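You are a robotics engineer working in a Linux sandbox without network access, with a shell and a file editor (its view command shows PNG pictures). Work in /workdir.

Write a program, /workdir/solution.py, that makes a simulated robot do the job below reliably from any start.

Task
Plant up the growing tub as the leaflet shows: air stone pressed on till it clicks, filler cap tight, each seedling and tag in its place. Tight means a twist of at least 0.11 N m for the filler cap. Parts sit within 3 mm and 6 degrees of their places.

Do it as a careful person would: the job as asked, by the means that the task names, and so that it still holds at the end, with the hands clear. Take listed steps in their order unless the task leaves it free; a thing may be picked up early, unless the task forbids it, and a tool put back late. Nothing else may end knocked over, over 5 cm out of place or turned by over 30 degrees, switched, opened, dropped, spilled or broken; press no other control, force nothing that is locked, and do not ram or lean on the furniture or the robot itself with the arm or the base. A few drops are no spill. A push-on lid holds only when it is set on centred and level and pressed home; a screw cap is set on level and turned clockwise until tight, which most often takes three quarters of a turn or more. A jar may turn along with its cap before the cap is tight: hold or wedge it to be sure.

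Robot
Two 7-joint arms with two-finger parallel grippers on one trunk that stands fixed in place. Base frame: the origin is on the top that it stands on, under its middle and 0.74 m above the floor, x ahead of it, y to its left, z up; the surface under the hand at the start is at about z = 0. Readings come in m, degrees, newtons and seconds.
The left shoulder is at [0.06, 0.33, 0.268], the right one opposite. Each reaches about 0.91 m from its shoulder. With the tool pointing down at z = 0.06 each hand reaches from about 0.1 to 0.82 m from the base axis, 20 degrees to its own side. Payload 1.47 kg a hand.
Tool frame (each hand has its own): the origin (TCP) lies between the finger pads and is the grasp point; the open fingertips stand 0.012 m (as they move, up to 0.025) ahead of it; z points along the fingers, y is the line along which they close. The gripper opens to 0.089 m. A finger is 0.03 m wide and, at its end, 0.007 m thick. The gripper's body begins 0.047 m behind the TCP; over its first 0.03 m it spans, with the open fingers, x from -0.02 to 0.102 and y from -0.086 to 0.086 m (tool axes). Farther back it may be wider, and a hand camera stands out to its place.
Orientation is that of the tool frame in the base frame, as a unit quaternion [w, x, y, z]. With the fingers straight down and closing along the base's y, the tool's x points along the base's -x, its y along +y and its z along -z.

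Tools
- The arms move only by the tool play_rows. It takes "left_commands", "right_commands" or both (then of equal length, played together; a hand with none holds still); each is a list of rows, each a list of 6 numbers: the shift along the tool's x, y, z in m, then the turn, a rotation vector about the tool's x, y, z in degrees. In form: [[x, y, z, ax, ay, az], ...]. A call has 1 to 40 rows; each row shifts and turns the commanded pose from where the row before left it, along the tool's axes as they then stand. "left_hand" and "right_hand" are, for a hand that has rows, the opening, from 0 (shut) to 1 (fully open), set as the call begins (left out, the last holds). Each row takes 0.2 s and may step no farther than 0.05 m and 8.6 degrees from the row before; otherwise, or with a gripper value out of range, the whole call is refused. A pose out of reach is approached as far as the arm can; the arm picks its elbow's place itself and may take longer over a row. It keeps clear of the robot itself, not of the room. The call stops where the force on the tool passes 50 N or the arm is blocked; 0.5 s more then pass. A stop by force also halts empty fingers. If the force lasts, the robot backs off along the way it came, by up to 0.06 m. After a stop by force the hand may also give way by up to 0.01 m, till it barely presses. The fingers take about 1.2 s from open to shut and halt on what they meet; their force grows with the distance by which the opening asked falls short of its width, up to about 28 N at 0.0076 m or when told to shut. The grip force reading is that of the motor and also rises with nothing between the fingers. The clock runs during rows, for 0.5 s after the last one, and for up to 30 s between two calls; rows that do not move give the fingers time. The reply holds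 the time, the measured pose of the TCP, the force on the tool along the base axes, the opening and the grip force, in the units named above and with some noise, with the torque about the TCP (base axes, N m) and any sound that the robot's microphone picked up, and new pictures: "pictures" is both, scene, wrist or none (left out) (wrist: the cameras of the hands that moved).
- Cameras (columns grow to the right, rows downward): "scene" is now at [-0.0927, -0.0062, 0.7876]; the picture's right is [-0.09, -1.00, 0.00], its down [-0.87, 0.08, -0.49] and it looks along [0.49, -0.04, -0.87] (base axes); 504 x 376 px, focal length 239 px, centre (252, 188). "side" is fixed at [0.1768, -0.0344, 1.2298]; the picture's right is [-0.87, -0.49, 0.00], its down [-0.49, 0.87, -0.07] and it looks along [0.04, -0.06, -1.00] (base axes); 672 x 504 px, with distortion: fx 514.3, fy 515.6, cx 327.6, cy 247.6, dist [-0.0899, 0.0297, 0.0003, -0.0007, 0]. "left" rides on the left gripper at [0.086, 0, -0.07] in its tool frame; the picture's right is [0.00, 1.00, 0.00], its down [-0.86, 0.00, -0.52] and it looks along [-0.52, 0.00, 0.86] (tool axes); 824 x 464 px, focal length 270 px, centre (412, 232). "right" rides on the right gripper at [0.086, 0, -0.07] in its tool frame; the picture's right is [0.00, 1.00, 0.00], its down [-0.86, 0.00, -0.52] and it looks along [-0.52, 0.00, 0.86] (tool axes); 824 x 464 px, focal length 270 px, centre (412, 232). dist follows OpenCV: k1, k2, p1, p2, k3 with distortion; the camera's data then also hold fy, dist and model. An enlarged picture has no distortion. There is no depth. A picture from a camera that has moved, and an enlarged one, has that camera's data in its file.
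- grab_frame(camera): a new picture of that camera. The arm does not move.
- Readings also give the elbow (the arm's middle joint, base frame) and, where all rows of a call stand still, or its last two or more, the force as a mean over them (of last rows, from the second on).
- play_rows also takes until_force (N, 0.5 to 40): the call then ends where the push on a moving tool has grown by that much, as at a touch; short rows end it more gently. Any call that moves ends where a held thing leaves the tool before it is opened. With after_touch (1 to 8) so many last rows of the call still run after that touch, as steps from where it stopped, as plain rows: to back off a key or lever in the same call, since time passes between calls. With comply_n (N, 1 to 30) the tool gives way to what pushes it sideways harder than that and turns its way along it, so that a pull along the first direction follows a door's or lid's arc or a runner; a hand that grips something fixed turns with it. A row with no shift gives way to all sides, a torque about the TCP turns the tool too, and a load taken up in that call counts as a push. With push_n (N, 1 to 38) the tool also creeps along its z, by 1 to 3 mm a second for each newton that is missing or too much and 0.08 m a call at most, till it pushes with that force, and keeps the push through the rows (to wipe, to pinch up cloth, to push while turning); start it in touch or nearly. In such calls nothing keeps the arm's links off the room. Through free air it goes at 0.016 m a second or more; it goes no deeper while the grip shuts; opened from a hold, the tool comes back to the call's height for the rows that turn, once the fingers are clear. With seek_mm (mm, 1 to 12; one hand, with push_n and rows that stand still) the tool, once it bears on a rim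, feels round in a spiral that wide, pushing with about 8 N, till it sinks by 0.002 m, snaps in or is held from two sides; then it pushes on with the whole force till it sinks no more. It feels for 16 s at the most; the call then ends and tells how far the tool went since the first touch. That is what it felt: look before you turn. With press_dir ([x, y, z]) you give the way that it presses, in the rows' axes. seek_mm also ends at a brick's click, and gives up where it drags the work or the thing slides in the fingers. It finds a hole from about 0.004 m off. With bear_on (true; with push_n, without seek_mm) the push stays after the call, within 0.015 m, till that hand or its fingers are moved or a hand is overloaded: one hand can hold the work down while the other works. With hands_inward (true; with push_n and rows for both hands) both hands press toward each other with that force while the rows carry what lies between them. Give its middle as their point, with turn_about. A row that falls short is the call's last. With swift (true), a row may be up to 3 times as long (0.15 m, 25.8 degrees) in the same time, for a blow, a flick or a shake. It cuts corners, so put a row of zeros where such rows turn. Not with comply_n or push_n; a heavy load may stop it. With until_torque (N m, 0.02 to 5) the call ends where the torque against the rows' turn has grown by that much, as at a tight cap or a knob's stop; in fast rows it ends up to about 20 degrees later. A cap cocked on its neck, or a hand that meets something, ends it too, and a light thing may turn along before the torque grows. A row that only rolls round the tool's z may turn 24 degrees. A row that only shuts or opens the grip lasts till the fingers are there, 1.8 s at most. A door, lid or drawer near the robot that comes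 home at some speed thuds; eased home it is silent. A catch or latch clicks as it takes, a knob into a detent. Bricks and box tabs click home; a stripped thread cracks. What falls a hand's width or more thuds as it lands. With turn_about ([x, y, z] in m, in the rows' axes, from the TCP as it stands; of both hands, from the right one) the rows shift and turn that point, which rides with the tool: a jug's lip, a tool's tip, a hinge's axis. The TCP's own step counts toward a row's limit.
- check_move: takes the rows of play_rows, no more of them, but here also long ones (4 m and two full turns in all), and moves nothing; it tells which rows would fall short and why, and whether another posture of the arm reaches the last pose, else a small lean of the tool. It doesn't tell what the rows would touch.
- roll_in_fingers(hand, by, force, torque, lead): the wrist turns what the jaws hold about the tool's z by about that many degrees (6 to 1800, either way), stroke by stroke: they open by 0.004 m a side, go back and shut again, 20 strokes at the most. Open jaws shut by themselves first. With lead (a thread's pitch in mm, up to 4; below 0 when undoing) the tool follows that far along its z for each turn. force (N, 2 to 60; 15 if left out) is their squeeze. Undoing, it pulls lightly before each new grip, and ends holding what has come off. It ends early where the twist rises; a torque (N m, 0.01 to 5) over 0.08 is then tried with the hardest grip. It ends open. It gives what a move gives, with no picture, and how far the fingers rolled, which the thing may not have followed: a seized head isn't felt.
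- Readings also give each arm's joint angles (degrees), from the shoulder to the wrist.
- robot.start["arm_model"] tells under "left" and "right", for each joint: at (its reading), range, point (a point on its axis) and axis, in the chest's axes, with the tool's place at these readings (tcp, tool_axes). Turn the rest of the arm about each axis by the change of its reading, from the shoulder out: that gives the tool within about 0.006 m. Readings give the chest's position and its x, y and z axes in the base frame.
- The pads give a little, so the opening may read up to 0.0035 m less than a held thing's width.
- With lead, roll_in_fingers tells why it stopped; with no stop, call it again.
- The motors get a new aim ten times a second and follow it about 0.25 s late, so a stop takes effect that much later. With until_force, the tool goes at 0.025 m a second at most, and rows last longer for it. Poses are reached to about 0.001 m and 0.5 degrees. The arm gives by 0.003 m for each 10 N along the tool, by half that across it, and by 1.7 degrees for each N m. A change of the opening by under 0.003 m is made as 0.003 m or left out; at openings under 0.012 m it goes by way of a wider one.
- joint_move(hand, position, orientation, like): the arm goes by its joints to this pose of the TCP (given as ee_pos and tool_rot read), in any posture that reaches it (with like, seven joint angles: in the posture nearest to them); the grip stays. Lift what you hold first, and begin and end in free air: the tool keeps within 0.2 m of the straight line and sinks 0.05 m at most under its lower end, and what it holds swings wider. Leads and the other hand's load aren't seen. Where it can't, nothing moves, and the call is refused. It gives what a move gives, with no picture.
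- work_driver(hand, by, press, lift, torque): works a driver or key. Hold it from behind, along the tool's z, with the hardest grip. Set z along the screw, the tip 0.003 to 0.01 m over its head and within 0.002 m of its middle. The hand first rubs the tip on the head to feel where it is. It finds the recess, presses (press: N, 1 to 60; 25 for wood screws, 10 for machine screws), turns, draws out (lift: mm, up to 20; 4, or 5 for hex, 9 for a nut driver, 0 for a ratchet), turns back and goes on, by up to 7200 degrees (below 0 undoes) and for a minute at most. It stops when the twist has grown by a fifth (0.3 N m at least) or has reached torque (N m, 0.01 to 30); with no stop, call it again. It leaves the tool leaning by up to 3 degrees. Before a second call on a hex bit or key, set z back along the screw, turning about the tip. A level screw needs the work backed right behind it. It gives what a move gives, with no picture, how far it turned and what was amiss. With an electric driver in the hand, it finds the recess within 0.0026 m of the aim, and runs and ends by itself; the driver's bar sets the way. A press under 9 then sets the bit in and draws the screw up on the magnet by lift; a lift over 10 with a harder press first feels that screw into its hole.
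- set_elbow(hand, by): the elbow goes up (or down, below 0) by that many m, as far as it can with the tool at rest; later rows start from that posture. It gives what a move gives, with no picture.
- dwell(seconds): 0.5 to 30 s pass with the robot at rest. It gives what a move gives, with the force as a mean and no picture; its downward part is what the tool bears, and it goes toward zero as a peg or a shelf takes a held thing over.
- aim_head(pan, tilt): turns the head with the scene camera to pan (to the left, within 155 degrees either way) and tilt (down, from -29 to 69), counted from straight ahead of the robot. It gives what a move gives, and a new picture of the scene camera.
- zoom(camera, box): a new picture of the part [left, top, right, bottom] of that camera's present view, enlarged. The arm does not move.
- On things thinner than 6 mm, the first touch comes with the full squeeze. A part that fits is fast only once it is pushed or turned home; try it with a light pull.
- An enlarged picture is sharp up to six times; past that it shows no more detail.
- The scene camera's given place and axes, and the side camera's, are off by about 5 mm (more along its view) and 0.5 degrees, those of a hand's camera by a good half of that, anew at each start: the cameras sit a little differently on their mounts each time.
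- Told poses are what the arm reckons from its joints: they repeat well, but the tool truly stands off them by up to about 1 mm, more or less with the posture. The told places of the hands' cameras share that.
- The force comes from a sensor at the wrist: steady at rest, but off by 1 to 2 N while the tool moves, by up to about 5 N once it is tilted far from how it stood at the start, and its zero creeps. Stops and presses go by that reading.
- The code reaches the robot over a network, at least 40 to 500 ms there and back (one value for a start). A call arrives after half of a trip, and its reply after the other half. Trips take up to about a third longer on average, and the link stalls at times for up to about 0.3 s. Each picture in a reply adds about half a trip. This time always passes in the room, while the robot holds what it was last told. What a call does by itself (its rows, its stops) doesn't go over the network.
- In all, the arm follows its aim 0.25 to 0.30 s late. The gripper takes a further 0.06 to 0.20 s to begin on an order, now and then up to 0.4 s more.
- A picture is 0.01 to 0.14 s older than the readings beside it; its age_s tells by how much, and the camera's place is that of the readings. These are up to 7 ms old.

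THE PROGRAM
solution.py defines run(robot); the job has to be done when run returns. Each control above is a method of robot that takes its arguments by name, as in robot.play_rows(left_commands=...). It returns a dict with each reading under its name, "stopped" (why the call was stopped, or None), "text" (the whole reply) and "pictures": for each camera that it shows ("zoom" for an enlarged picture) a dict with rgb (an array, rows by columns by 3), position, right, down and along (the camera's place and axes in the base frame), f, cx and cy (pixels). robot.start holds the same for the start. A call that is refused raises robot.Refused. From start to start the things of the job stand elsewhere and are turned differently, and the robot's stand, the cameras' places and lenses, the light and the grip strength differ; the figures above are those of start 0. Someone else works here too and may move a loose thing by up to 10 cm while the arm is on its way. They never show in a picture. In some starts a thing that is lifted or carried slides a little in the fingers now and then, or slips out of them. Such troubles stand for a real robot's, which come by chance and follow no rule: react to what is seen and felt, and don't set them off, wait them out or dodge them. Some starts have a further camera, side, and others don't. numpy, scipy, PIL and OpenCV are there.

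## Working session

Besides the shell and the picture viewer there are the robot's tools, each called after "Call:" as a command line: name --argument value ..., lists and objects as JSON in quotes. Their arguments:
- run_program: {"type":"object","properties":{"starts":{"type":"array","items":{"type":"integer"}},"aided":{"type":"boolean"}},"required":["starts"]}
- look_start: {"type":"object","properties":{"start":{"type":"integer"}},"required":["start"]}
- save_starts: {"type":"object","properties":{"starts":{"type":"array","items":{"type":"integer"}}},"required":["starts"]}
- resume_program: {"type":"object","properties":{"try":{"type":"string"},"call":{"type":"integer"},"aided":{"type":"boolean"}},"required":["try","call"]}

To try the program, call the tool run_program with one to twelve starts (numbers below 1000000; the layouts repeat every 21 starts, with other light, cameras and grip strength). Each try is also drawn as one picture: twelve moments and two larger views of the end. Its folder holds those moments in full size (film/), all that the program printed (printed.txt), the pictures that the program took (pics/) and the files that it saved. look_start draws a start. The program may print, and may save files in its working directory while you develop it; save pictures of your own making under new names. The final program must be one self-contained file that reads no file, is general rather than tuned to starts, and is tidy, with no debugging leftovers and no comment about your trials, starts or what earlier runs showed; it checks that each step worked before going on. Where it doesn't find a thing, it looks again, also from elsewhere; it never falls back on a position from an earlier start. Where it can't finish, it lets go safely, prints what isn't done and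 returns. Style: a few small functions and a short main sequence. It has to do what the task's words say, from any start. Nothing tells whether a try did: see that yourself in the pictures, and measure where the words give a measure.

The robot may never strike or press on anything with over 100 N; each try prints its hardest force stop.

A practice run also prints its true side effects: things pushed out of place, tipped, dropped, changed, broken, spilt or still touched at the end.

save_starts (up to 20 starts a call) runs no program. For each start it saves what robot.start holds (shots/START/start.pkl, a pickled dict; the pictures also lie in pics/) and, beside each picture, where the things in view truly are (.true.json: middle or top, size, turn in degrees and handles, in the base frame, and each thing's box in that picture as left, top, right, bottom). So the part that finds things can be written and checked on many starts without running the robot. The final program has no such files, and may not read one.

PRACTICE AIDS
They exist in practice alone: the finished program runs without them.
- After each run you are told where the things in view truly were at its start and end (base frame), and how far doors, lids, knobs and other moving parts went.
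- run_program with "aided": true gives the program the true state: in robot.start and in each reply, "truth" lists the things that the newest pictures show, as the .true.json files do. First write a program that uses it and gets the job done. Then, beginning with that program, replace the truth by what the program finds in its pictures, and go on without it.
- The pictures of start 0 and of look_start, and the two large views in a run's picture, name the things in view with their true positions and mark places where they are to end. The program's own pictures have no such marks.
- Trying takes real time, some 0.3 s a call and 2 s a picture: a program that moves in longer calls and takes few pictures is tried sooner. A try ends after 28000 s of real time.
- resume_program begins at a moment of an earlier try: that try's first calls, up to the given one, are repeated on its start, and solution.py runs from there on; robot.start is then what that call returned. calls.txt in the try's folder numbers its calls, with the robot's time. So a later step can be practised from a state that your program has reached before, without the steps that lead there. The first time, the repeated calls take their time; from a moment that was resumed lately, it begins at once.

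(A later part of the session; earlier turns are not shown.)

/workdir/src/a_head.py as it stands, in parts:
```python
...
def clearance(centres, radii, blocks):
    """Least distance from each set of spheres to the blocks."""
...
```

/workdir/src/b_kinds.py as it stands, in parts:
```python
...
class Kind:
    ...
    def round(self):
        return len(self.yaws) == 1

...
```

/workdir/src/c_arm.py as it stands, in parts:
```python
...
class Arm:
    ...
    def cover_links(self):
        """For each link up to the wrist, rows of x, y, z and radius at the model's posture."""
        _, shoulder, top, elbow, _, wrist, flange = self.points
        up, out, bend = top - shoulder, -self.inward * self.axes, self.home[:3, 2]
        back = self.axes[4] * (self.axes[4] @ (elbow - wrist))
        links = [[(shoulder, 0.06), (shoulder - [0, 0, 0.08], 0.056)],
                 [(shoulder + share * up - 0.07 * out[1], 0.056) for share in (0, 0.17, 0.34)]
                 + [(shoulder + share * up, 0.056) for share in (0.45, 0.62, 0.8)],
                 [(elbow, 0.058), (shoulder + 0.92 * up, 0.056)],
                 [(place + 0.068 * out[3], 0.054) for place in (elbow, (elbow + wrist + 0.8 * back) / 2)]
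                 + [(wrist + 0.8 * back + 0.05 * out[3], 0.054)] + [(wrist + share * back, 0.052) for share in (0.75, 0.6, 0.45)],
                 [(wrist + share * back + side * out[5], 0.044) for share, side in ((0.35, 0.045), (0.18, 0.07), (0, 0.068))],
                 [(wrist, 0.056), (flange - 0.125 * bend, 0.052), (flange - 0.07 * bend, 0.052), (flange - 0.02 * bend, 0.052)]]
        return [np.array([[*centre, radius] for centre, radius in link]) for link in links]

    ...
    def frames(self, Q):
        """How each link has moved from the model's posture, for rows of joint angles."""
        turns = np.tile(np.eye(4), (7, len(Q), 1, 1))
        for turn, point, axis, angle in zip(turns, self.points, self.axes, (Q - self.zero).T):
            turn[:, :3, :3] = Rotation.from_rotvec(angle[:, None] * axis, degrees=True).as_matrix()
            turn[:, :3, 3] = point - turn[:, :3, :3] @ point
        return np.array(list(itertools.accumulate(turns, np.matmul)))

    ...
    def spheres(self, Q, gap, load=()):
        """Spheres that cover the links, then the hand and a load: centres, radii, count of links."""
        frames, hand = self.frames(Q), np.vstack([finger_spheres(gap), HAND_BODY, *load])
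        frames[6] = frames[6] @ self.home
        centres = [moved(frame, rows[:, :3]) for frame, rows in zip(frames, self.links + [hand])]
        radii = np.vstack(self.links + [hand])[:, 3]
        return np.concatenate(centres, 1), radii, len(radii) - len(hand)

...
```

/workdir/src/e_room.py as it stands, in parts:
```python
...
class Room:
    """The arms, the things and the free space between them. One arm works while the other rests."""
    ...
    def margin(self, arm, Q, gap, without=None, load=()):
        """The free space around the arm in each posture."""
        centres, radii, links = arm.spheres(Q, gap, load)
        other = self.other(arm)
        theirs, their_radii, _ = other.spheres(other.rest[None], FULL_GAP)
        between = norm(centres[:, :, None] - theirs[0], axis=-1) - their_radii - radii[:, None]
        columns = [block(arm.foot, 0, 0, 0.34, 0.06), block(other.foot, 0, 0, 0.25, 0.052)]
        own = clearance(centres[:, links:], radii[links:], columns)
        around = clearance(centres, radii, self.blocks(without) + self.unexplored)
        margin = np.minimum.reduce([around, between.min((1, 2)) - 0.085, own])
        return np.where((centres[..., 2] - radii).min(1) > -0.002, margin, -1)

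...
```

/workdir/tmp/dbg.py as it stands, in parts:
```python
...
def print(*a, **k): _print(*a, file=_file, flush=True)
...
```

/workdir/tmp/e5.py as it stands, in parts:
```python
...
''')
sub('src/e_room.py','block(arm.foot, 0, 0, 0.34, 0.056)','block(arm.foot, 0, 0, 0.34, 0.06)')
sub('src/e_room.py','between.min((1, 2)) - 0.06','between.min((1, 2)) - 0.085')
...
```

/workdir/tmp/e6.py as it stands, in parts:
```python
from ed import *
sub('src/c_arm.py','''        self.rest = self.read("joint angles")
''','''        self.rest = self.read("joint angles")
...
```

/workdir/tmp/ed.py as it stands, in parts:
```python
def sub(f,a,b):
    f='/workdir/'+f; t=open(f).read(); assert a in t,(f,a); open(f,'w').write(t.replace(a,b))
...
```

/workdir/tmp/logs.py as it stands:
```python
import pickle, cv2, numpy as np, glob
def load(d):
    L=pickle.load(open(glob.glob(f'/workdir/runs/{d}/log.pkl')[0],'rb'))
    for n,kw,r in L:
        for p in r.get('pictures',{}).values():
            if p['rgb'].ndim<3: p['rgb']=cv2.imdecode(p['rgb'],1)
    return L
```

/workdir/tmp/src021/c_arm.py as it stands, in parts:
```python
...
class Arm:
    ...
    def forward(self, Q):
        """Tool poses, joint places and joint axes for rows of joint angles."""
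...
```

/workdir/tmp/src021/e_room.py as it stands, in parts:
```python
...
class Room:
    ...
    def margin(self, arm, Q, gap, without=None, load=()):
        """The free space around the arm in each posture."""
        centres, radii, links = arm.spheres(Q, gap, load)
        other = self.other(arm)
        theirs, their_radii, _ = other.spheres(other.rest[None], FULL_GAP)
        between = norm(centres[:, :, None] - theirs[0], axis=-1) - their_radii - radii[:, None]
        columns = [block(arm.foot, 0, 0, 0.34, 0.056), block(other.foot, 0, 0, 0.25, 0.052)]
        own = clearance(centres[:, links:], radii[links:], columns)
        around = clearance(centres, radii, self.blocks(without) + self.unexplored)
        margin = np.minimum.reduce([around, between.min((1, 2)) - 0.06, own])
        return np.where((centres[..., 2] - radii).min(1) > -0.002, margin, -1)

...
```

```bash
cd /workdir; cat src/g_find.py src/h_steps.py; cat tmp/dbg.py
```

```text
# ---------------------------------------------------------------- finding things

def level_spread(kind, play=0.01):
    """How far a fit may move something that stands level."""
    return [play, play, 0, 0 if kind.round else 400 * play, 0, 0]


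def bare_outlines(room, thing):
    """A thing's outlines, less those that its seated parts cover, and with the air stone on its barb."""
    parts = [part for part in room.things if part.base is thing]
    outlines = thing.kind.outlines[:1] + [(body, name) for body, name in thing.kind.outlines[1:] if all(
        norm(body.mean(0)[:2] - part.offset[:2, 3]) > 0.01 for part in parts)]
    return outlines + [(moved(part.offset, STONE.outlines[0][0]), None) for part in parts if part.kind is STONE]


def locate(room, thing, views):
    """Measure a thing where it is thought to stand. The last view has to show it."""
    T, shares = fit(views, bare_outlines(room, thing), thing.pose, level_spread(thing.kind), 0.01)
    NOTE("locate", thing, T, shares)
    if shares[-1] < 0.4:
        raise Setback(f"the {thing.kind.name} is not where it was")
    thing.offset = T


def explore(room):
    """Look over the bench with the camera of each empty hand."""
    views = []
    for arm in [arm for arm in reversed(room.arms) if not arm.load]:
        own = []
        for posture in room.lookouts(arm, (60, 35, 10, -20)) + [arm.rest]:
            room.travel(arm, posture)
            own.append(room.look(arm))
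        bench = grid((0.25, 0.3 * arm.foot[1, 3]), 0.2, 0.33, 0, 0.01)
        arm.grey = arm.grey + np.nanmedian([view.colours(bench) for view in own], axis=(0, 1, 2))
        views += own
    return views


def take_stock(room, things, views):
    """Put each thing that nothing carries where its mark shows best and no other stands."""
    taken = list(room.fixtures)
    for kind in (TUB, LID, LEAFLET, HOLDER, CAP, STONE, GREEN, PURPLE, POT):
        wanted = [thing for thing in things if thing.kind is kind and not thing.base]
        found = wanted and candidates(kind, views, (0.32, room.end + 0.56), 0.39, 0.58, wanted[0].pose[2, 3])
        for thing in wanted:
            T = next((T for score, T in found if score > 0.55 and ground_gap(T[None, :3, 3], taken) > 0.012), None)
            if T is None:
                raise Setback(f"a {kind.name} is not in sight")
            if kind is not LEAFLET and T[:3, 0] @ thing.pose[:3, 0] < 0:
                T = T @ pose(yaw=180)
            thing.offset = fit(views, bare_outlines(room, thing), T, level_spread(kind), 0.012)[0]
            taken += thing.blocks()


def list_tags(holder, views):
    """The holder's four tags; the two redder ones are the orange ones."""
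    places = [pose(x, 0, 0.012) for x in (-0.072, -0.024, 0.024, 0.072)]
    head = grid((0, 0), 0.01, 0.01, 0, 0.004)[..., [0, 2, 1]] + [0, 0, 0.053]
    redness = [np.nanmedian([hue("red", view.colours(moved(holder.pose @ place, head))) for view in views])
               for place in places]
    return [Thing(ORANGE if rank >= 2 else WHITE, place, holder)
            for place, rank in zip(places, np.argsort(np.argsort(redness)))]


def look_around(room, arm, place):
    """Pictures from three sides, from high up and from a height for the hand."""
    low = np.array([place @ pose(yaw=turn, roll=180) @ pose(x=0.04) for turn in TURNS])
    postures, scores = stances(room, arm, low, FULL_GAP)
    usable = sorted(np.flatnonzero(scores > min(0.005, scores.max() - 0.002)), key=lambda i: postures[i, 6])
    views = []
    for i in (usable[0], usable[len(usable) // 2], usable[-1]) if scores.max() > 0 else ():
        room.travel(arm, postures[i])
        views.append(room.look(arm))
        arm.lower(low[i], FULL_GAP)
        views.append(room.look(arm))
        arm.rise()
    return views


def calibrate(room, arm, far_views):
    """Learn how a hand's camera sits, from pictures of the tub or the lid."""
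    thing = min(room.all(TUB, LID), key=lambda thing: apart(arm.foot, thing.pose) + 0.15 * (thing.kind is LID))
    views = look_around(room, arm, thing.pose @ pose(z=thing.kind.height + 0.07))
    own = [view for view in far_views if view.arm is arm]
    thing.offset, shares = fit(own + views, thing.kind.outlines, thing.pose, level_spread(thing.kind), 0.01, arm)
    NOTE("calibrate", thing, thing.pose, shares.round(2), arm.mount)
    if shares[-len(views):].min() < 0.4:
        raise Setback(f"the {thing.kind.name} did not stay where it was")
    return views


def face_tube(tub, views):
    """Turn the tub's frame so that its air tube leads off along +y."""
    ridges = []
    for side in (1, -1):
        strip = hue("bright", mosaic(views, moved(tub.pose, grid((0, 0.038 * side), 0.014, 0.016, 0.009, 0.002))))
        ridges.append(np.nanmean(strip[3:-3].max(0) - np.maximum(strip[0], strip[-1])))
    tub.offset = tub.offset @ pose(yaw=180 * int(np.argmax(ridges)))
    NOTE("tube", tub, tub.pose, *ridges)


def survey(room):
    """Find all parts and calibrate both cameras."""
    kinds = [TUB, LID, LEAFLET, HOLDER, CAP, STONE] + [GREEN, PURPLE] * 2 + [POT] * 4
    things = [Thing(kind, pose()) for kind in kinds]
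    views = explore(room)
    take_stock(room, things, views)
    room.things, room.unexplored = things + list_tags(things[3], views), []
    close_views = [view for arm in room.arms for view in calibrate(room, arm, views)]
    face_tube(things[0], close_views)


# ---------------------------------------------------------------- handling

NEAR = 0.042
TOUCH = {CAP: 0.006, STONE: 0.002}


def holds(arm, kind):
    return abs(arm.read("finger_gap") - kind.width) < min(0.005, 0.6 * kind.width)


def check_hold(arm, kind):
    if not holds(arm, kind):
        raise Setback(f"the {kind.name} is not in the fingers")


def grip_seen(arm, kind, grip, view):
    """The grip as the picture shows it: the part may have slid between the fingers."""
    outlines = [(moved(inv(grip), body), None) for body, name in kind.outlines]
    play = 0 if kind in (ORANGE, WHITE) else 0.001
    T, shares = fit([view], outlines, arm.tool, [play, 0.001, play, 2 * (kind is LID), 2 * (kind is LID), 0], 0.006)
    NOTE("in hand", Thing(kind, arm.tool @ inv(grip)), T @ inv(grip), shares)
    return grip @ inv(T) @ arm.tool if shares[0] > 0.7 else grip


def take(room, thing, carry):
    """Go down over a thing, measuring it on the way, and take hold of it."""
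    arm, kind, views = carry.arm, thing.kind, []
    room.travel(arm, carry.first)
    for rise in (0.06, 0.02):
        arm.reach(pose(z=kind.height - kind.grip_height + rise) @ thing.pose @ carry.grip, kind.width + 0.027)
        views.append(room.look(arm))
        locate(room, thing.base or thing, views)
    arm.reach(thing.pose @ carry.grip)
    arm.play([STILL], gap=0)
    check_hold(arm, kind)
    footprint = silhouette(kind.outlines[0][0], np.array([0, 0, 99]), 24)[0] * [1, 1, 0]
    arm.load = [np.c_[moved(inv(carry.grip), footprint), np.full(len(footprint), 0.01)]]
    thing.offset, thing.base, thing.held = thing.pose, None, True


def bring(room, thing, carry):
    """Carry the held thing over its seat and let it down, feeling for the way in if it catches."""
    arm, kind, seat, views = carry.arm, thing.kind, carry.seat, []
    arm.rise()
    room.travel(arm, carry.last)
    for rise in (NEAR, -0.006):
        check_hold(arm, kind)
        views.append(room.look(arm))
        if seat.base and kind is not LID:
            locate(room, seat.base, views)
        goal = seat.pose @ grip_seen(arm, kind, carry.grip, views[-1])
        arm.lower(pose(z=rise) @ goal, force=2 if kind in (ORANGE, WHITE) else 4)
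    NOTE("short", seat, arm.tool @ inv(goal) @ seat.pose)
    expected = goal[2, 3] + TOUCH.get(kind, 0)
    if seat.base and arm.tool[2, 3] > expected + 0.003:
        arm.play([STILL] * 2, push_n=10, seek_mm=4)
        NOTE("short", seat, arm.tool @ inv(goal) @ seat.pose)
    check_hold(arm, kind)
    if not -0.005 - TOUCH.get(kind, 0) < arm.tool[2, 3] - expected < 0.005:
        raise Setback(f"the {kind.name} does not go down into its place")


def press_home(arm):
    for force in (22, 32):
        if "heard: snap" in arm.play([STILL] * 12, push_n=force)["text"]:
            return
    raise Setback("the air stone did not click")


def screw_tight(arm):
    rolled = 0
    for _ in range(3):
        reply = arm.call("roll_in_fingers", hand=arm.side, by=900, force=20, torque=0.2, lead=3)
        rolled += float(reply["fingers rolled"])
        NOTE("rolled", rolled, arm.tool[2, 3] * 1000)
        if "torque asked for" in reply["text"]:
            return
    raise Setback("the filler cap did not get tight")


def check_seat(room, arm, thing):
    """Look whether a thing sits where it was put."""
    view, kind, seat = room.look(arm), thing.kind, replace(thing)
    if kind is LID and seat.base:
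        T, shares = fit([view], kind.outlines, thing.pose, [0.01, 0.01, 0.005, 4, 2, 2], 0.008)
        NOTE("check", thing, T, shares)
        tub = seat.base
        thing.offset, thing.base = seat.pose @ pose(yaw=heading(seat.offset[:3, 0])), None
        tub.offset, tub.base = pose(z=-seat.offset[2, 3]), thing
        return
    if seat.base:
        locate(room, seat.base, [view])
    body = kind.outlines[0][0]
    T, shares = fit([view], [(np.maximum(body, [-1, -1, 0.014 - seat.offset[2, 3]]) if seat.base and kind is not STONE else body, None)], thing.pose, level_spread(kind, 0.003), 0.005)
    marks = candidates(kind, [view], thing.pose[:2, 3], 0.045, 0.045, thing.pose[2, 3], 0.002) if kind.mark else []
    NOTE("check", thing, T, shares, *[np.r_[m[0], m[1][:2, 3] - thing.pose[:2, 3]] for m in marks[:1]])


def let_go(arm):
    arm.load = []
    arm.play([STILL] * 2, gap=arm.read("finger_gap") + 0.016)
    arm.rise()


def deliver(room, thing, carry):
    """Bring the held thing to its seat; failing that, find the seat anew, and at last set the thing aside."""
    arm, kind = carry.arm, thing.kind
    for retreat in (carry.seat, None, None):
        try:
            bring(room, thing, carry)
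            if kind is STONE and carry.seat.base:
                press_home(arm)
            return carry.seat
        except Setback as setback:
            print("   deliver:", setback)
            check_hold(arm, kind)
            arm.rise()
        if carry.seat.base:
            take_stock(room, [carry.seat.base], explore(room))
        seats = [retreat] if retreat else stopovers(room, thing, thing.pose)
        seat, last, score = max((settings(room, thing, arm, [carry.grip], seat)[0] for seat in seats),
                                key=lambda setting: setting[2])
        carry = replace(carry, seat=seat, last=last)
    raise Setback(f"the {kind.name} can't be set down")


def transfer(room, thing, carry):
    """Carry out one carry. Returns where the thing was put."""
    arm, kind = carry.arm, thing.kind
    if kind is LID and carry.seat.base:
        room.travel(arm, carry.last)
        locate(room, carry.seat.base, [room.look(arm)])
    take(room, thing, carry)
    seat = deliver(room, thing, carry)
    thing.offset, thing.base, thing.held = seat.offset, seat.base, False
    if kind is CAP and seat.base:
        screw_tight(arm)
    let_go(arm)
    check_seat(room, arm, thing)


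def regroup(room):
    """Let go, and find everything anew."""
    for arm in room.arms:
        if arm.load or arm.tool[2, 3] < HOVER - 0.01:
            let_go(arm)
    for thing in room.things:
        thing.held = False
    views = explore(room)
    for t in REC.seen.values():
        if t["tilt"] > 5: print("   TILTED", t)
    take_stock(room, room.things, views)


def fill(room, seat, done):
    for _ in range(5):
        try:
            spare = [thing for thing in room.all(seat.kind) if thing not in done]
            thing = min(spare, key=lambda thing: apart(thing.pose, seat.pose))
            carry = plan(room, thing, seat)
            NOTE("CARRY", thing.kind.name, carry.arm.side, np.degrees(np.arcsin(carry.grip[2, 0])), carry.score * 1000)
            transfer(room, thing, carry)
            if apart(thing.pose, seat.pose) < 0.001:
                return done.append(thing)
        except Setback as setback:
            print("SETBACK", setback)
            regroup(room)
    raise Setback(f"the {seat.kind.name} is not in its place")


def seats(room):
    """The leaflet's steps, in order. The lid's frame has the air tube at +y once it is on."""
    tub, lid = room.all(TUB, LID)
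    return ([Thing(STONE, pose(z=0.018), tub), Thing(LID, pose(z=0.075), tub), Thing(CAP, pose(z=0.025), lid)]
            + [Thing(POT, pose(x, y, -0.012), lid) for x, y in HOLES]
            + [Thing(PURPLE if y > 0 else GREEN, pose(x, y, -0.009), lid) for x, y in HOLES]
            + [Thing(ORANGE if x > 0 else WHITE, pose(x, y, 0.014), lid) for x, y in SLOTS])


def run(robot):
    room = Room(robot)
    room.make_way()
    try:
        survey(room)
    except Setback as setback:
        print("SETBACK", setback)
        survey(room)
    done = []
    for seat in seats(room):
        fill(room, seat, done)
    for arm in room.arms:
        room.rest(arm)
    REC.grab_frame(camera="scene")


# ---- test harness
import pickle, time, traceback, warnings
warnings.simplefilter("ignore"); np.set_printoptions(linewidth=400, suppress=True)
LOG = []; NOTES = []; REC = None
_print = print; _file = open('notes.txt', 'w')
def print(*a, **k): _print(*a, file=_file, flush=True)
TN={'tub':'growing tub','lid':'tub lid','green seedling':'green basil seedling','purple seedling':'purple basil seedling','orange tag':'experiment tag','white tag':'control tag'}
def NOTE(what, *a):
    out = f'[{len(LOG) - 1}] {what}'
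    if a and isinstance(a[0], Thing):
        th, T = a[0], a[1]; D = inv(th.pose) @ T; a = a[2:]
        NOTES.append((len(LOG) - 1, what, th.kind.name, th.pose.copy(), T.copy()))
        out += f' {th.kind.name} d={np.round((T - th.pose)[:3, 3] * 1e3, 1)} {heading(D[:3, 0]):.1f}/{tilt(T):.1f}'
        X = [t for t in (REC.truth or []) if t['name'] == TN.get(th.kind.name, th.kind.name)]
        if X and what != 'short':
            c = (T @ pose(0, 0.008 * (th.kind is TUB), th.kind.height / 2))[:3, 3]
            t = min(X, key=lambda t: norm(c - t['centre'])); e = c - t['centre']
            out += f' ERR={np.round(e * 1e3, 1)} tilt {t["tilt"]}' + ('' if th.kind.round else f' yaw {wrapped(heading(T[:3, 0]) - t["yaw"], 180):.1f}')
    print(out, *[np.round(x, 4 if np.ndim(x) else 2) if not isinstance(x, str) else x for x in a], flush=True)
class Rec:
    def __init__(s, robot):
        s.seen = {}; s.r = robot; s.start = robot.start; s.Refused = robot.Refused
        LOG.append(('start', {}, robot.start)); s.truth = robot.start.get('truth')
    def __getattr__(s, name):
        def f(**kw):
            try: r = getattr(s.r, name)(**kw)
            except s.r.Refused as e:
                print('   REFUSED', name, e, kw.get('like')); raise
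            q = dict(r)
            q['pictures'] = {k: dict(p, rgb=cv2.imencode('.jpg', p['rgb'], [1, 95, cv2.IMWRITE_JPEG_SAMPLING_FACTOR, cv2.IMWRITE_JPEG_SAMPLING_FACTOR_444])[1]) for k, p in r.get('pictures', {}).items()}
            LOG.append((name, kw, q)); s.truth = r.get('truth') or s.truth; s.seen.update({(t['name'], round(t['centre'][0], 2), round(t['centre'][1], 2)): t for t in r.get('truth', [])})
            extra = [l[:150] for l in r.get('text', '').split('\n') if 'heard' in l or 'reach' in l or 'left the' in l]
            if r.get('stopped') or extra: print('     [%d] t=%s' % (len(LOG) - 1, r.get('t')), name, str(r.get('stopped')).split(': ', 1)[-1][:45], [e for e in extra if e[:7] != 'stopped'])
            return r
        return f
_run = run
def run(robot):
    global REC
    REC = Rec(robot); t0 = time.time()
    try: _run(REC)
    except Exception: print(traceback.format_exc())
    finally:
        pickle.dump(LOG, open('log.pkl', 'wb')); pickle.dump(NOTES, open('notes.pkl', 'wb'))
        _print('calls', len(LOG), 't', LOG[-1][2].get('t'), 'real', round(time.time() - t0))
```

```bash
cd /workdir; for f in ed.py sv.py ev.py fake.py pl2.py brief.py fin.py mk.py cs.py probe_drop.py; do echo "#### $f"; cat tmp/$f; done; ls runs | tail -30; df -h /workdir | tail -1
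```

```text
#### ed.py
def sub(f,a,b):
    f='/workdir/'+f; t=open(f).read(); assert a in t,(f,a); open(f,'w').write(t.replace(a,b))
def cut(f,a,b,new):
    f='/workdir/'+f; t=open(f).read(); i=t.index(a); j=t.index(b,i+1) if b else len(t); open(f,'w').write(t[:i]+new+t[j:])
#### sv.py
import sys,types,glob,warnings,time; sys.path.insert(0,'/workdir/tmp')
from logs import *; from truths import truth; from PIL import Image
warnings.simplefilter('ignore')
for f in sorted(glob.glob('/workdir/src/*.py')): exec(compile(open(f).read(),f,'exec'))
def replay(d,upto=None):
    """room and all views of a run"""
    L=load(d); st=L[0][2]; room=Room(types.SimpleNamespace(start=st)); rd=room.arms[0].readings; V=[]
    for i,(n,kw,r) in enumerate(L[:upto]):
        rd.update(r)
        for a in room.arms:
            if a.side in r.get('pictures',{}): V.append(room.view(a,r['pictures'][a.side])); V[-1].i=i; V[-1].truth=r.get('truth',[]); V[-1].gap=a.read('finger_gap')
    return room,V,L
def survey(s):
    room,V,L=replay(sorted(glob.glob(f'/workdir/runs/01[12]_start{s}'))[-1].split('/')[-1])
    for a in room.arms:
        c=np.concatenate([v.colours(grid((.25,a.foot[1,3]*.3),.2,.33,0,.01)).reshape(-1,3) for v in V if v.arm is a]); a.grey=np.nanmedian(c,0)
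    tr={}
    for n,kw,r in L:
        for t in r.get('truth',[]): tr[(t['name'],tuple(np.round(t['centre'],2)))]=t
    return room,V,list(tr.values())
END=[-.55,-.85,-.55,-.85,-.45,-.65,-.45,-.85,-.65,-.75,-.55,-.85,-.85,-.55,-.75,-.55,-.55,-.45,-.45,-.85,-.45]
NAMES={'tub':'growing tub','lid':'tub lid','green seedling':'green basil seedling','purple seedling':'purple basil seedling','orange tag':'experiment tag','white tag':'control tag'}
def picture(v,items=(),dim=True):
    im=(np.exp(v.layers[...,:3])-8).clip(0,255).astype(np.uint8)
    if dim: im[v.layers[...,3]<9]=im[v.layers[...,3]<9]*.75+20
    im=np.ascontiguousarray(im)
    for outl,T in items:
        for body,name in outl:
            P,_=silhouette(moved(T,body),v.camera()[:3,3],90); uv=v.project(P)
            for q in uv[np.abs(uv).max(1)<3000]: cv2.rectangle(im,(int(round(q[0])),int(round(q[1]))),(int(round(q[0])),int(round(q[1]))),(0,255,0),-1)
    return im
def sheet(ims,cols=4,sc=1,fn='/workdir/tmp/m.png'):
    ims=[cv2.resize(im,None,fx=sc,fy=sc,interpolation=cv2.INTER_AREA if sc<1 else cv2.INTER_NEAREST) for im in ims]
    while len(ims)%cols: ims.append(ims[0]*0)
    Image.fromarray(np.vstack([np.hstack(ims[i:i+cols]) for i in range(0,len(ims),cols)])).save(fn)
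K={k.name:k for k in (TUB,LID,LEAFLET,HOLDER,CAP,STONE,GREEN,PURPLE,POT,ORANGE,WHITE)}
def NOTE(*a): pass
def full(d):
    """replay with mounts and notes"""
    import re,os
    room,V,L=replay(d); N=pickle.load(open(f'/workdir/runs/{d}/notes.pkl','rb'))
    f=f'/workdir/runs/{d}/notes.txt'; f=f if os.path.exists(f) else f'/workdir/runs/{d}/printed.txt'
    ms=[np.array(re.findall(r'\[([^\[]*)\]\s*$',l)[0].split(),float) for l in open(f) if ' calibrate ' in l]
    for a,m in zip(room.arms,ms): a.mount=m
    return room,{v.i:v for v in V},L,N
def crop(v,T,items=(),h=80):
    c=v.project(T[None,:3,3])[0].astype(int); im=np.pad(picture(v,items),((300,300),(300,300),(0,0)))
    return im[c[1]+300-h:c[1]+300+h,c[0]+300-h:c[0]+300+h]
#### ev.py
from sv import *
import collections
np.set_printoptions(precision=1,suppress=True,linewidth=160)
TN=dict(NAMES)
def err(kind,T,tr):
    X=[t for t in tr if t['name']==TN.get(kind.name,kind.name)]
    if not X: return None
    c=(T@pose(0,.008*(kind is TUB),kind.height/2))[:3,3]; t=min(X,key=lambda t:norm(c-t['centre']))
    return np.r_[(c-t['centre'])*1e3,0 if kind.round else wrapped(heading(T[:3,0])-t['yaw'],180)],t
def prepared(d):
    room,V,L,N=full(d)
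    for a in room.arms:
        own=[v for v in V.values() if v.arm is a][1:6]; a.grey=np.nanmedian([v.colours(grid((.25,.3*a.foot[1,3]),.2,.33,0,.01)) for v in own],axis=(0,1,2))
    lo=0
    cal=[n for n in N if n[1]=='calibrate']; first=cal[0][0]-24
    for a,(i,w,n,P,T) in zip(room.arms,cal):
        vs=[v for j,v in V.items() if 0<j<=i and v.arm is a]; old=a.mount.copy(); a.mount=np.zeros(6)
        T,sh=fit(vs,K[n].outlines,T,level_spread(K[n]),.01,a); a.old=old
    return room,V,L,N
if __name__=='__main__':
  R=collections.defaultdict(list)
  for s in (2,4,6,11,13):
    room,V,L,N=prepared(f'018_start{s}')
    print(s,[(a.old*[1e3,1e3,1e3,1,1,1],a.mount*[1e3,1e3,1e3,1,1,1]) for a in room.arms])
    npots=0
    for i,w,n,P,T in N:
        if i not in V or w=='short' or i>690 or 'holder' in n: continue
        k=K[n]; v=V[i]; outl=k.outlines; vs=[v]
        if i-3 in V and any(j==i-3 and m==n and x==w for j,x,m,_,_ in N) and w=='locate': vs=[V[i-3],v]
        if k is LID and s==6 and i>340: outl=outl[:1]+outl[5:]
        if k is TUB and any(t['name']=='air stone' and .03<t['centre'][2]<.036 for t in v.truth): outl=[outl[0],(moved(pose(z=.018),STONE.outlines[0][0]),None)]
        if w=='in hand':
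            g=inv(P)@v.tool; T2,sh=fit([v],[(moved(inv(g),b),None) for b,nm in outl],v.tool,[.002,.001,.002,1*(k is LID),1,0],.005); T2=T2@inv(g)
        else: T2,sh=fit(vs,outl,P,level_spread(k),.01)
        e=err(k,T2,v.truth); e0=err(k,T,v.truth)
        if e and norm(e[0][:2])<30:
            Rz=v.tool[:3,:3]*[1,1,1]; a=np.radians(heading(v.tool[:3,0])); M=np.array([[np.cos(a),np.sin(a),0,0],[-np.sin(a),np.cos(a),0,0],[0,0,1,0],[0,0,0,1]])
            R[w,n,len(vs),round(v.tool[2,3],2)==.25].append(np.r_[M@e0[0],M@e[0],sh*10])
  for k in sorted(R): A=np.array(R[k]); print(k,len(A),'old',A[:,:4].mean(0),A[:,:4].std(0),'new',A[:,4:8].mean(0),A[:,4:8].std(0),'max',np.abs(A[:,4:8]).max(0),'share',A[:,8].min().round(1))
#### fake.py
import pickle, numpy as np
from scipy.spatial.transform import Rotation
class Fake:
    """kinematic stand-in, no pictures"""
    class Refused(Exception): pass
    def __init__(s, n, Arm):
        s.start=pickle.load(open(f'/workdir/shots/{n}/start.pkl','rb')); s.r=dict(s.start); s.r['pictures']={}
        s.arm={h:Arm(s,h,s.r) for h in('left','right')}; s.n=0
    def set(s,h,q):
        T=s.arm[h].forward(np.array(q,float)[None])[0][0]
        s.r[h+'_joint angles']=list(q); s.r[h+'_ee_pos']=list(T[:3,3]); s.r[h+'_tool_rot']=list(np.roll(Rotation.from_matrix(T[:3,:3]).as_quat(),1)); s.n+=1
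        return dict(s.r)
    def joint_move(s,hand,position,orientation,like): return s.set(hand,like)
    def grab_frame(s,camera): return dict(s.r)
    def play_rows(s,**kw):
        for h in('left','right'):
            if h+'_hand' in kw: s.r[h+'_finger_gap']=kw[h+'_hand']*.089
            if h+'_commands' in kw:
                a=s.arm[h]; T=a.tool; q=a.read('joint angles')
                for row in kw[h+'_commands']:
                    D=np.eye(4); D[:3,3]=row[:3]; D[:3,:3]=Rotation.from_rotvec(row[3:],True).as_matrix(); T=T@D
                q,ok=a.inverse(T[None],q[None])
                if not ok[0]: print('FAKE: short',h,T[:3,3])
                s.set(h,q[0])
        return dict(s.r)
#### pl2.py
from sv import *
from fake import Fake
LAY=pickle.load(open('layouts.pkl','rb')); K={k.name:k for k in (TUB,LID,LEAFLET,HOLDER,CAP,STONE,GREEN,PURPLE,POT,ORANGE,WHITE)}
def setup(s):
    rb=Fake(s,Arm); room=Room(rb); room.make_way(); room.unexplored=[]
    for n,T,b in LAY[s]: room.things.append(Thing(K[n],T,room.things[b] if b is not None else None))
    return rb,room
def jobs(room):
    tub,lid=room.all(TUB,LID)
    return ([Thing(STONE,pose(z=.018),tub),Thing(LID,pose(z=.075),tub),Thing(CAP,pose(z=.025),lid)]+[Thing(POT,pose(*h,-.012),lid) for h in HOLES]
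      +[Thing(PURPLE if (tub.pose@pose(*h))[0,3]*0+h[1]>0 else GREEN,pose(*h,-.009),lid) for h in HOLES]+[Thing(ORANGE if h[0]>0 else WHITE,pose(*h,.014),lid) for h in SLOTS])
if __name__=='__main__':
  for s in map(int,sys.argv[1:]):
    t0=time.time(); rb,room=setup(s); out=f'{s}:'; done=[]
    for seat in jobs(room):
        th=min([t for t in room.all(seat.kind) if t not in done],key=lambda t:apart(t.pose,seat.pose)); out+=' '+seat.kind.name[:3]
        for _ in range(3):
            try:
                c=plan(room,th,seat); lean=round(np.degrees(np.arcsin(c.grip[2,0])))
                out+=f'[{c.arm.side[0]}{lean or ""} {c.score*1e3:.0f}]'
                room.travel(c.arm,c.first); th.held=True; room.travel(c.arm,c.last); th.held=False
            except Setback as e: out+='FAIL '+str(e)+str([c.arm.read('joint angles').round(),c.first.round(),c.last.round()]); break
            th.offset,th.base=c.seat.offset,c.seat.base
            if apart(th.pose,seat.pose)<.001: break
        th.offset,th.base=seat.offset,seat.base; done.append(th)
    print(out,rb.n,f'{time.time()-t0:.0f}s',flush=True)
#### brief.py
import sys,glob,re
for d in sorted(glob.glob('/workdir/runs/'+sys.argv[1]+'*')):
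    print('==',d.split('/')[-1]); last=''; prev=''; seen=set()
    for l in open(d+'/notes.txt'):
        l=l.rstrip()
        if 'CARRY' in l: last=l; continue
        if 'locate' in l or 'in hand' in l or ' short ' in l or 'calibrate' in l or ' check ' in l: prev=l; continue
        if re.search('changed by as much|heard: snap|tube tub|it sank and bears|rose to the torque|^  File|^    [~a-z^]|^Traceback|^$|During',l) and 'thud' not in l and 'left the' not in l: continue
        if 'rolled' in l and float(l.split()[-1])<130.5 and float(l.split()[-2])>550: continue
        if 'TILTED' in l:
            l=re.sub("'size.*'yaw'",'yaw',l)[11:].replace("'",'')
            if l in seen: continue
            seen.add(l)
        if last: print('  ',last); last=''
        if ('SETBACK' in l or 'deliver' in l) and prev: print('     ',prev[:130]); prev=''
        print('     ',l.strip()[:150])
#### fin.py
# true final offsets of seated parts in the lid's frame
import sys,glob,pickle,numpy as np
np.set_printoptions(precision=1,suppress=True,linewidth=200)
def final(d):
    L=pickle.load(open(d+'/log.pkl','rb')); S={}
    for n,kw,r in L:
        lid=[t for t in r.get('truth',[]) if t['name']=='tub lid' and abs(t['centre'][2]-.095)<.003]
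        if not lid: continue
        lid=lid[0]; a=np.radians(lid['yaw']); R=np.array([[np.cos(a),np.sin(a)],[-np.sin(a),np.cos(a)]])
        for t in r['truth']:
            p=R@(np.array(t['centre'])-lid['centre'])[:2]; k=t['name'].split()[-1]
            if k not in('pot','seedling','tag','cap') or abs(p[0])>.15 or abs(p[1])>.09 or not .06<t['centre'][2]<.135: continue
            q=np.sign(p)*([.122,.043] if k=='tag' else [0,0] if k=='cap' else [.066,.043])
            S[k,*np.round(q,3)]=(t['name'][0],(p-q)*1e3,(t['centre'][2]-{'pot':.081,'seedling':.105,'tag':.123,'cap':.109}[k])*1e3,t['tilt'])
    return S
if __name__=='__main__':
  for d in sorted(glob.glob('/workdir/runs/'+sys.argv[1]+'*')):
    S=final(d); print(d[-7:],' | '.join(k+' '+' '.join(f"{np.hypot(*v[1]):.1f}"+(f"z{v[2]:.0f}" if abs(v[2])>1.5 else '')+(f"t{v[3]}" if v[3]>1 else '') for kk,v in sorted(S.items()) if kk[0]==k) for k in('cap','pot','seedling','tag')))
#### mk.py
# extract measurement cases of a batch into one small pickle
from ev import *
import copy
tag=sys.argv[1]; cases=[]
for d in sorted(glob.glob(f'/workdir/runs/{tag}_*')):
    d=d.split('/')[-1]
    try: room,V,L,N=prepared(d)
    except Exception as e: print(d,e); continue
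    views={}
    for j,(i,w,n,P,T) in enumerate(N):
        if i in V and w in('locate','in hand','check'):
            v=V[i]
            if i not in views:
                u=copy.copy(v); u.arm=types.SimpleNamespace(mount=v.arm.mount,grey=v.arm.grey,side=v.arm.side)
                u.jpg=cv2.imencode('.jpg',L[i][2]['pictures'][v.arm.side]['rgb'],[1,97,cv2.IMWRITE_JPEG_SAMPLING_FACTOR,cv2.IMWRITE_JPEG_SAMPLING_FACTOR_444])[1]; u.cover=v.layers[::4,::4,3].astype(np.float16); del u.layers
                views[i]=u.__dict__
            cases.append((d,i,w,n,P,T))
    pickle.dump(views,open(f'/workdir/runs/{d}/views.pkl','wb')); print(d,len(views),flush=True)
pickle.dump(cases,open(f'/workdir/tmp/cases{tag}.pkl','wb'))
#### cs.py
from ev import *
import functools
def cases(tag): return pickle.load(open(f'/workdir/tmp/cases{tag}.pkl','rb'))
@functools.lru_cache(2)
def _vs(d): return pickle.load(open(f'/workdir/runs/{d}/views.pkl','rb'))
@functools.lru_cache(60)
def getv(d,i):
    v=View.__new__(View); v.__dict__.update(_vs(d)[i])
    rgb=cv2.GaussianBlur(cv2.imdecode(v.jpg,1).astype(np.float32),(0,0),.8)
    v.layers=np.dstack([np.log(rgb+8),cv2.resize(v.cover.astype(np.float32),(824,464),interpolation=cv2.INTER_NEAREST)]).astype(np.float32); return v
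def intool(v,e):
    a=np.radians(heading(v.tool[:3,0])); return np.array([[np.cos(a),np.sin(a),0,0],[-np.sin(a),np.cos(a),0,0],[0,0,1,0],[0,0,0,1]])@e
#### probe_drop.py

def _run(robot):
    rng = np.random.default_rng(int(abs(robot.start["left_ee_pos"][0] * 1e4 + robot.start["pictures"]["left"]["f"] * 100)))
    room = Room(robot); room.make_way(); survey(room)
    S = seats(room); done = []
    lid_on = rng.random() < 0.4
    if lid_on:
        fill(room, S[0], done); fill(room, S[1], done)
    things = [t for t in room.things if t.kind in (STONE, CAP, POT, GREEN, PURPLE, ORANGE, WHITE) and t not in done]
    pick = [t for k in (STONE, CAP, ORANGE, WHITE, GREEN, PURPLE) for t in [x for x in things if x.kind is k][:1]] + [t for t in things if t.kind is POT][:2]
    tub = room.all(TUB)[0]
    for thing in pick:
        try:
            seat = Thing(thing.kind, thing.pose.copy()) if thing.base is None else replace(thing)
            carry = best_carry(room, thing, thing.pose, seat, (0, 12, -12, 24, -24))
            if not carry or carry.score < 0.003: continue
            arm = carry.arm
            take(room, thing, carry)
            mode = rng.choice(["low", "high", "moving", "moving"])
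            if mode == "low":
                arm.slide(at_height(arm.tool, arm.tool[2, 3] + rng.uniform(0.04, 0.12)), 0.02)
                arm.play([STILL] * 3, gap=thing.kind.width + 0.02)
            else:
                arm.rise()
                d = (tub.pose - arm.tool)[:3, 3] * [1, 1, 0]
                if mode == "moving":
                    f = rng.uniform(0.0, 0.9); goal = arm.tool; goal[:3, 3] += f * d * min(1, 0.3 / norm(d)); arm.slide(goal)
                    goal = arm.tool; goal[:3, 3] += unit(d) * 0.06; arm.slide(goal, rng.uniform(0.01, 0.03), gap=thing.kind.width + 0.02)
                else: arm.play([STILL] * 3, gap=thing.kind.width + 0.02)
            print("DROP", thing.kind.name, mode, arm.tool[:3, 3].round(3))
        except Setback as s: print("SETBACK", s)
        for arm in room.arms:
            if arm.load or arm.tool[2, 3] < HOVER - 0.01: let_go(arm)
        if thing.held: room.things.remove(thing)
    print("EXPLORE", len(LOG)); REC.seen = {}
    explore(room)
    known = [t.pose @ pose(z=t.kind.height / 2) for t in room.things]
    for t in list(REC.seen.values()):
        c = np.array(t["centre"])
        if min(norm(c - T[:3, 3]) for T in known) < 0.012 or "tub" in t["name"]: continue
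        print("FALLEN", len(LOG), t)
        if c[2] < -0.02: continue
        place = pose(c[0], c[1], max(0.11, t["foot_top_z"][0] + 0.1))
        for arm in sorted(room.arms, key=lambda a: abs(apart(a.foot, place) - 0.35)):
            try:
                if look_around(room, arm, place): break
            except Setback as s: print("SETBACK", s)
    print("END", len(LOG))
018_start0
018_start11
018_start13
018_start2
018_start4
018_start6
019_start2
020_start6
021_start21
021_start22
021_start23
021_start24
021_start25
021_start26
021_start27
021_start28
021_start29
021_start30
021_start31
021_start32
022_start33
022_start34
022_start35
022_start36
022_start37
022_start38
022_start39
022_start40
022_start41
022_start42
/dev/vda        252G  4.4G   77G   6% /
```

```bash
cd /workdir/tmp; python3 - <<'E'
from ed import *
sub('tmp/fake.py','s.arm[h].forward(np.array(q,float)[None])[0][0]','s.arm[h].frames(np.array(q,float)[None])[6,0]@s.arm[h].home')
sub('src/e_room.py','between.min((1, 2)) - 0.085','between.min((1, 2)) - 0.06')
E
cd ..; python3 tmp/brief.py 022 2>/dev/null | grep -v FALLEN | cut -c1-220 | grep -i -E "==|refus|stopped|blocked|setback|way" | head -60; grep -h REFUSED runs/021*/notes.txt | cut -c1-400
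```

```text
== 022_start33
== 022_start34
      SETBACK the air stone is not in the fingers
== 022_start35
      SETBACK the purple seedling is not where it was
      SETBACK the net pot is not where it was
== 022_start36
      SETBACK something slipped out of the right hand
== 022_start37
== 022_start38
      SETBACK something is in the way of the left hand
      [204] t=378.7 joint_move the arm was blocked (forearm on something out []
      SETBACK the right arm was stopped on its way
      [251] t=459.8 joint_move the arm was blocked (forearm on something out []
      SETBACK the right arm was stopped on its way
== 022_start39
      [272] t=540.3 joint_move the arm was blocked; the commanded pose is no []
      SETBACK the right arm was stopped on its way
== 022_start40
== 022_start41
      SETBACK the net pot is not where it was
      [187] t=335.0 joint_move the arm was blocked; the commanded pose is no []
      SETBACK the right arm was stopped on its way
      [211] t=386.7 joint_move the arm was blocked; the commanded pose is no []
      SETBACK the right arm was stopped on its way
== 022_start42
      <run_path>.Setback: a net pot is not in sight
   REFUSED joint_move it found no way there; nothing moved [33.24523152360982, -41.608997137986954, 22.231818302413682, 148.09394337719215, 15.603047595850356, 113.94741505173798, 0.41142311250352465]
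```

```bash
cd /workdir/tmp; (timeout 550 python3 pl2.py 0 1 2 3 4 5 6 7 8 9 10 > pl_a.txt 2>&1 & timeout 550 python3 pl2.py 11 12 13 14 15 16 17 18 19 20 > pl_b.txt 2>&1; wait); cat pl_a.txt pl_b.txt | cut -c1-330
```

```text
Traceback (most recent call last):
  File "/workdir/tmp/pl2.py", line 14, in <module>
    t0=time.time(); rb,room=setup(s); out=f'{s}:'; done=[]
                            ~~~~~^^^
  File "/workdir/tmp/pl2.py", line 5, in setup
    rb=Fake(s,Arm); room=Room(rb); room.make_way(); room.unexplored=[]
                                   ~~~~~~~~~~~~~^^
  File "/workdir/src/e_room.py", line 103, in make_way
    arm.rest = self.lookouts(arm, range(-50, 30, 10))[0]
               ~~~~~~~~~~~~~~~~~~~~~~~~~~~~~~~~~~~~~~^^^
IndexError: list index out of range
Traceback (most recent call last):
  File "/workdir/tmp/pl2.py", line 14, in <module>
    t0=time.time(); rb,room=setup(s); out=f'{s}:'; done=[]
                            ~~~~~^^^
  File "/workdir/tmp/pl2.py", line 5, in setup
    rb=Fake(s,Arm); room=Room(rb); room.make_way(); room.unexplored=[]
                                   ~~~~~~~~~~~~~^^
  File "/workdir/src/e_room.py", line 103, in make_way
    arm.rest = self.lookouts(arm, range(-50, 30, 10))[0]
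               ~~~~~~~~~~~~~~~~~~~~~~~~~~~~~~~~~~~~~~^^^
IndexError: list index out of range
```

```bash
cd /workdir/tmp; python3 - <<'E'
from ed import *
sub('src/c_arm.py','[[(shoulder, 0.06), (shoulder - [0, 0, 0.08], 0.056)],','[[(shoulder, 0.06)],')
E
cat > q4.py <<'E'
from sv import *
np.set_printoptions(precision=3,suppress=True,linewidth=200)
# margins at blocked postures
for d,idx in (('022_start38',(204,251)),('022_start39',(272,)),('022_start41',(187,211))):
    L=load(d); room=Room(types.SimpleNamespace(start=L[0][2])); room.unexplored=[]
    for i in idx:
        n,kw,r=L[i]; arm=room.arms[kw['hand']=='right']; q=np.array(r[arm.side+'_joint angles']); q0=np.array(L[i-1][2][arm.side+'_joint angles']); g=np.array(kw['like'])
        def m(Q):
            c,rad,l=arm.spheres(Q,.089); return (c[...,1]-rad).min(1)-(room.end-.065)
        print(d,i,'end',room.end,'stop',q,m(q[None]),'way',m(np.linspace(q0,g,8)),r['stopped'][:120])
E
python3 q4.py
```

```text
022_start38 204 end -0.45199999999999957 stop [ 26.4 -48.3  17.1 147.8  15.  101.8   6.4] [0.012] way [ 0.098  0.092  0.083  0.071  0.056  0.038  0.019 -0.002] stopped (right hand): the arm was blocked (forearm on something outside); the commanded pose is now the measured one
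022_start38 251 end -0.45199999999999957 stop [ 23.2 -57.6  15.4 154.2  13.4  82.6 -15.9] [0.002] way [ 0.017  0.013  0.01   0.006  0.003  0.    -0.002 -0.005] stopped (right hand): the arm was blocked (forearm on something outside); the commanded pose is now the measured one
022_start39 272 end -0.44799999999999957 stop [  34.5  -34.2    1.8  143.2    0.9   70.1 -137.4] [0.007] way [0.024 0.059 0.053 0.04  0.028 0.018 0.008 0.001] stopped (right hand): the arm was blocked; the commanded pose is now the measured oneTraceback (most recent call last):
  File "/workdir/tmp/q4.py", line 7, in <module>
    n,kw,r=L[i]; arm=room.arms[kw['hand']=='right']; q=np.array(r[arm.side+'_joint angles']); q0=np.array(L[i-1][2][arm.side+'_joint angles']); g=np.array(kw['like'])
                                                                                                          ~~~~~~~~~^^^^^^^^^^^^^^^^^^^^^^^^^^
KeyError: 'right_joint angles'
```

```bash
cd /workdir/tmp; cat > q4.py <<'E'
from sv import *
np.set_printoptions(precision=3,suppress=True,linewidth=200)
for d,idx in (('022_start38',(204,251)),('022_start39',(272,)),('022_start41',(187,211))):
    L=load(d); room=Room(types.SimpleNamespace(start=L[0][2])); room.unexplored=[]; rd={}; RD=[]
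    for n,kw,r in L: rd.update(r); RD.append(dict(rd))
    for i in idx:
        n,kw,r=L[i]; arm=room.arms[kw['hand']=='right']; q=np.array(r[arm.side+'_joint angles']); q0=np.array(RD[i-1][arm.side+'_joint angles']); g=np.array(kw['like'])
        def m(Q):
            c,rad,l=arm.spheres(Q,.089); return clearance(c,rad,room.fixtures[:2])
        c,rad,l=arm.spheres(q[None],.089); j=np.argsort(c[0,:,1]-rad)[:3]
        print(d,i,'stop',q,m(q[None]),'way',m(np.linspace(q0,g,8)),'\n   ',j,c[0,j]-[0,room.end,0], 'goal',g.round(), r['right_elbow'])
E
python3 q4.py
```

```text
022_start38 204 stop [ 26.4 -48.3  17.1 147.8  15.  101.8   6.4] [0.012] way [ 0.068  0.062  0.057  0.062  0.056  0.038  0.019 -0.002] 
    [ 9  8 10] [[-0.072  0.001  0.515]
 [-0.12   0.032  0.447]
 [-0.044  0.032  0.546]] goal [ 30. -50.  15. 150.  15. 103.   8.] [-0.113, -0.3988, 0.5012]
022_start38 251 stop [ 23.2 -57.6  15.4 154.2  13.4  82.6 -15.9] [0.002] way [ 0.017  0.013  0.01   0.006  0.003  0.    -0.002 -0.005] 
    [ 9 10  8] [[-0.113 -0.009  0.483]
 [-0.084  0.018  0.516]
 [-0.149  0.032  0.413]] goal [ 26. -56.  13. 154.  11.  81.   1.] [-0.1479, -0.4039, 0.468]
022_start39 272 stop [  34.5  -34.2    1.8  143.2    0.9   70.1 -137.4] [0.007] way [0.003 0.03  0.051 0.04  0.028 0.018 0.008 0.001] 
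    [ 9 10  8] [[-0.001 -0.004  0.541]
 [ 0.035  0.023  0.566]
 [-0.065  0.032  0.491]] goal [  38.  -34.   -0.  144.   -0.   70. -142.] [-0.0409, -0.3969, 0.5401]
022_start41 187 stop [ 30.8 -24.4 -18.3 125.6  -5.9  69.4 -89.7] [0.011] way [ 0.004  0.01   0.015  0.011 -0.001 -0.008 -0.021 -0.018] 
    [ 9 10 11] [[ 0.02  -0.     0.547]
 [ 0.061  0.006  0.577]
 [ 0.098  0.03   0.61 ]] goal [  69.  -21.  -40.  129.  -14.   68. -144.] [0.0029, -0.3829, 0.5549]
022_start41 211 stop [  35.6  -28.8  -14.6  134.5   -7.7   69.9 -115.2] [-0.] way [ 0.003  0.018  0.029  0.027  0.014  0.003 -0.005 -0.01 ] 
    [ 9 10 11] [[ 0.015 -0.011  0.541]
 [ 0.057  0.003  0.568]
 [ 0.092  0.033  0.598]] goal [  48.  -28.  -19.  139.   -9.   69. -146.] [-0.0109, -0.397, 0.5489]
```

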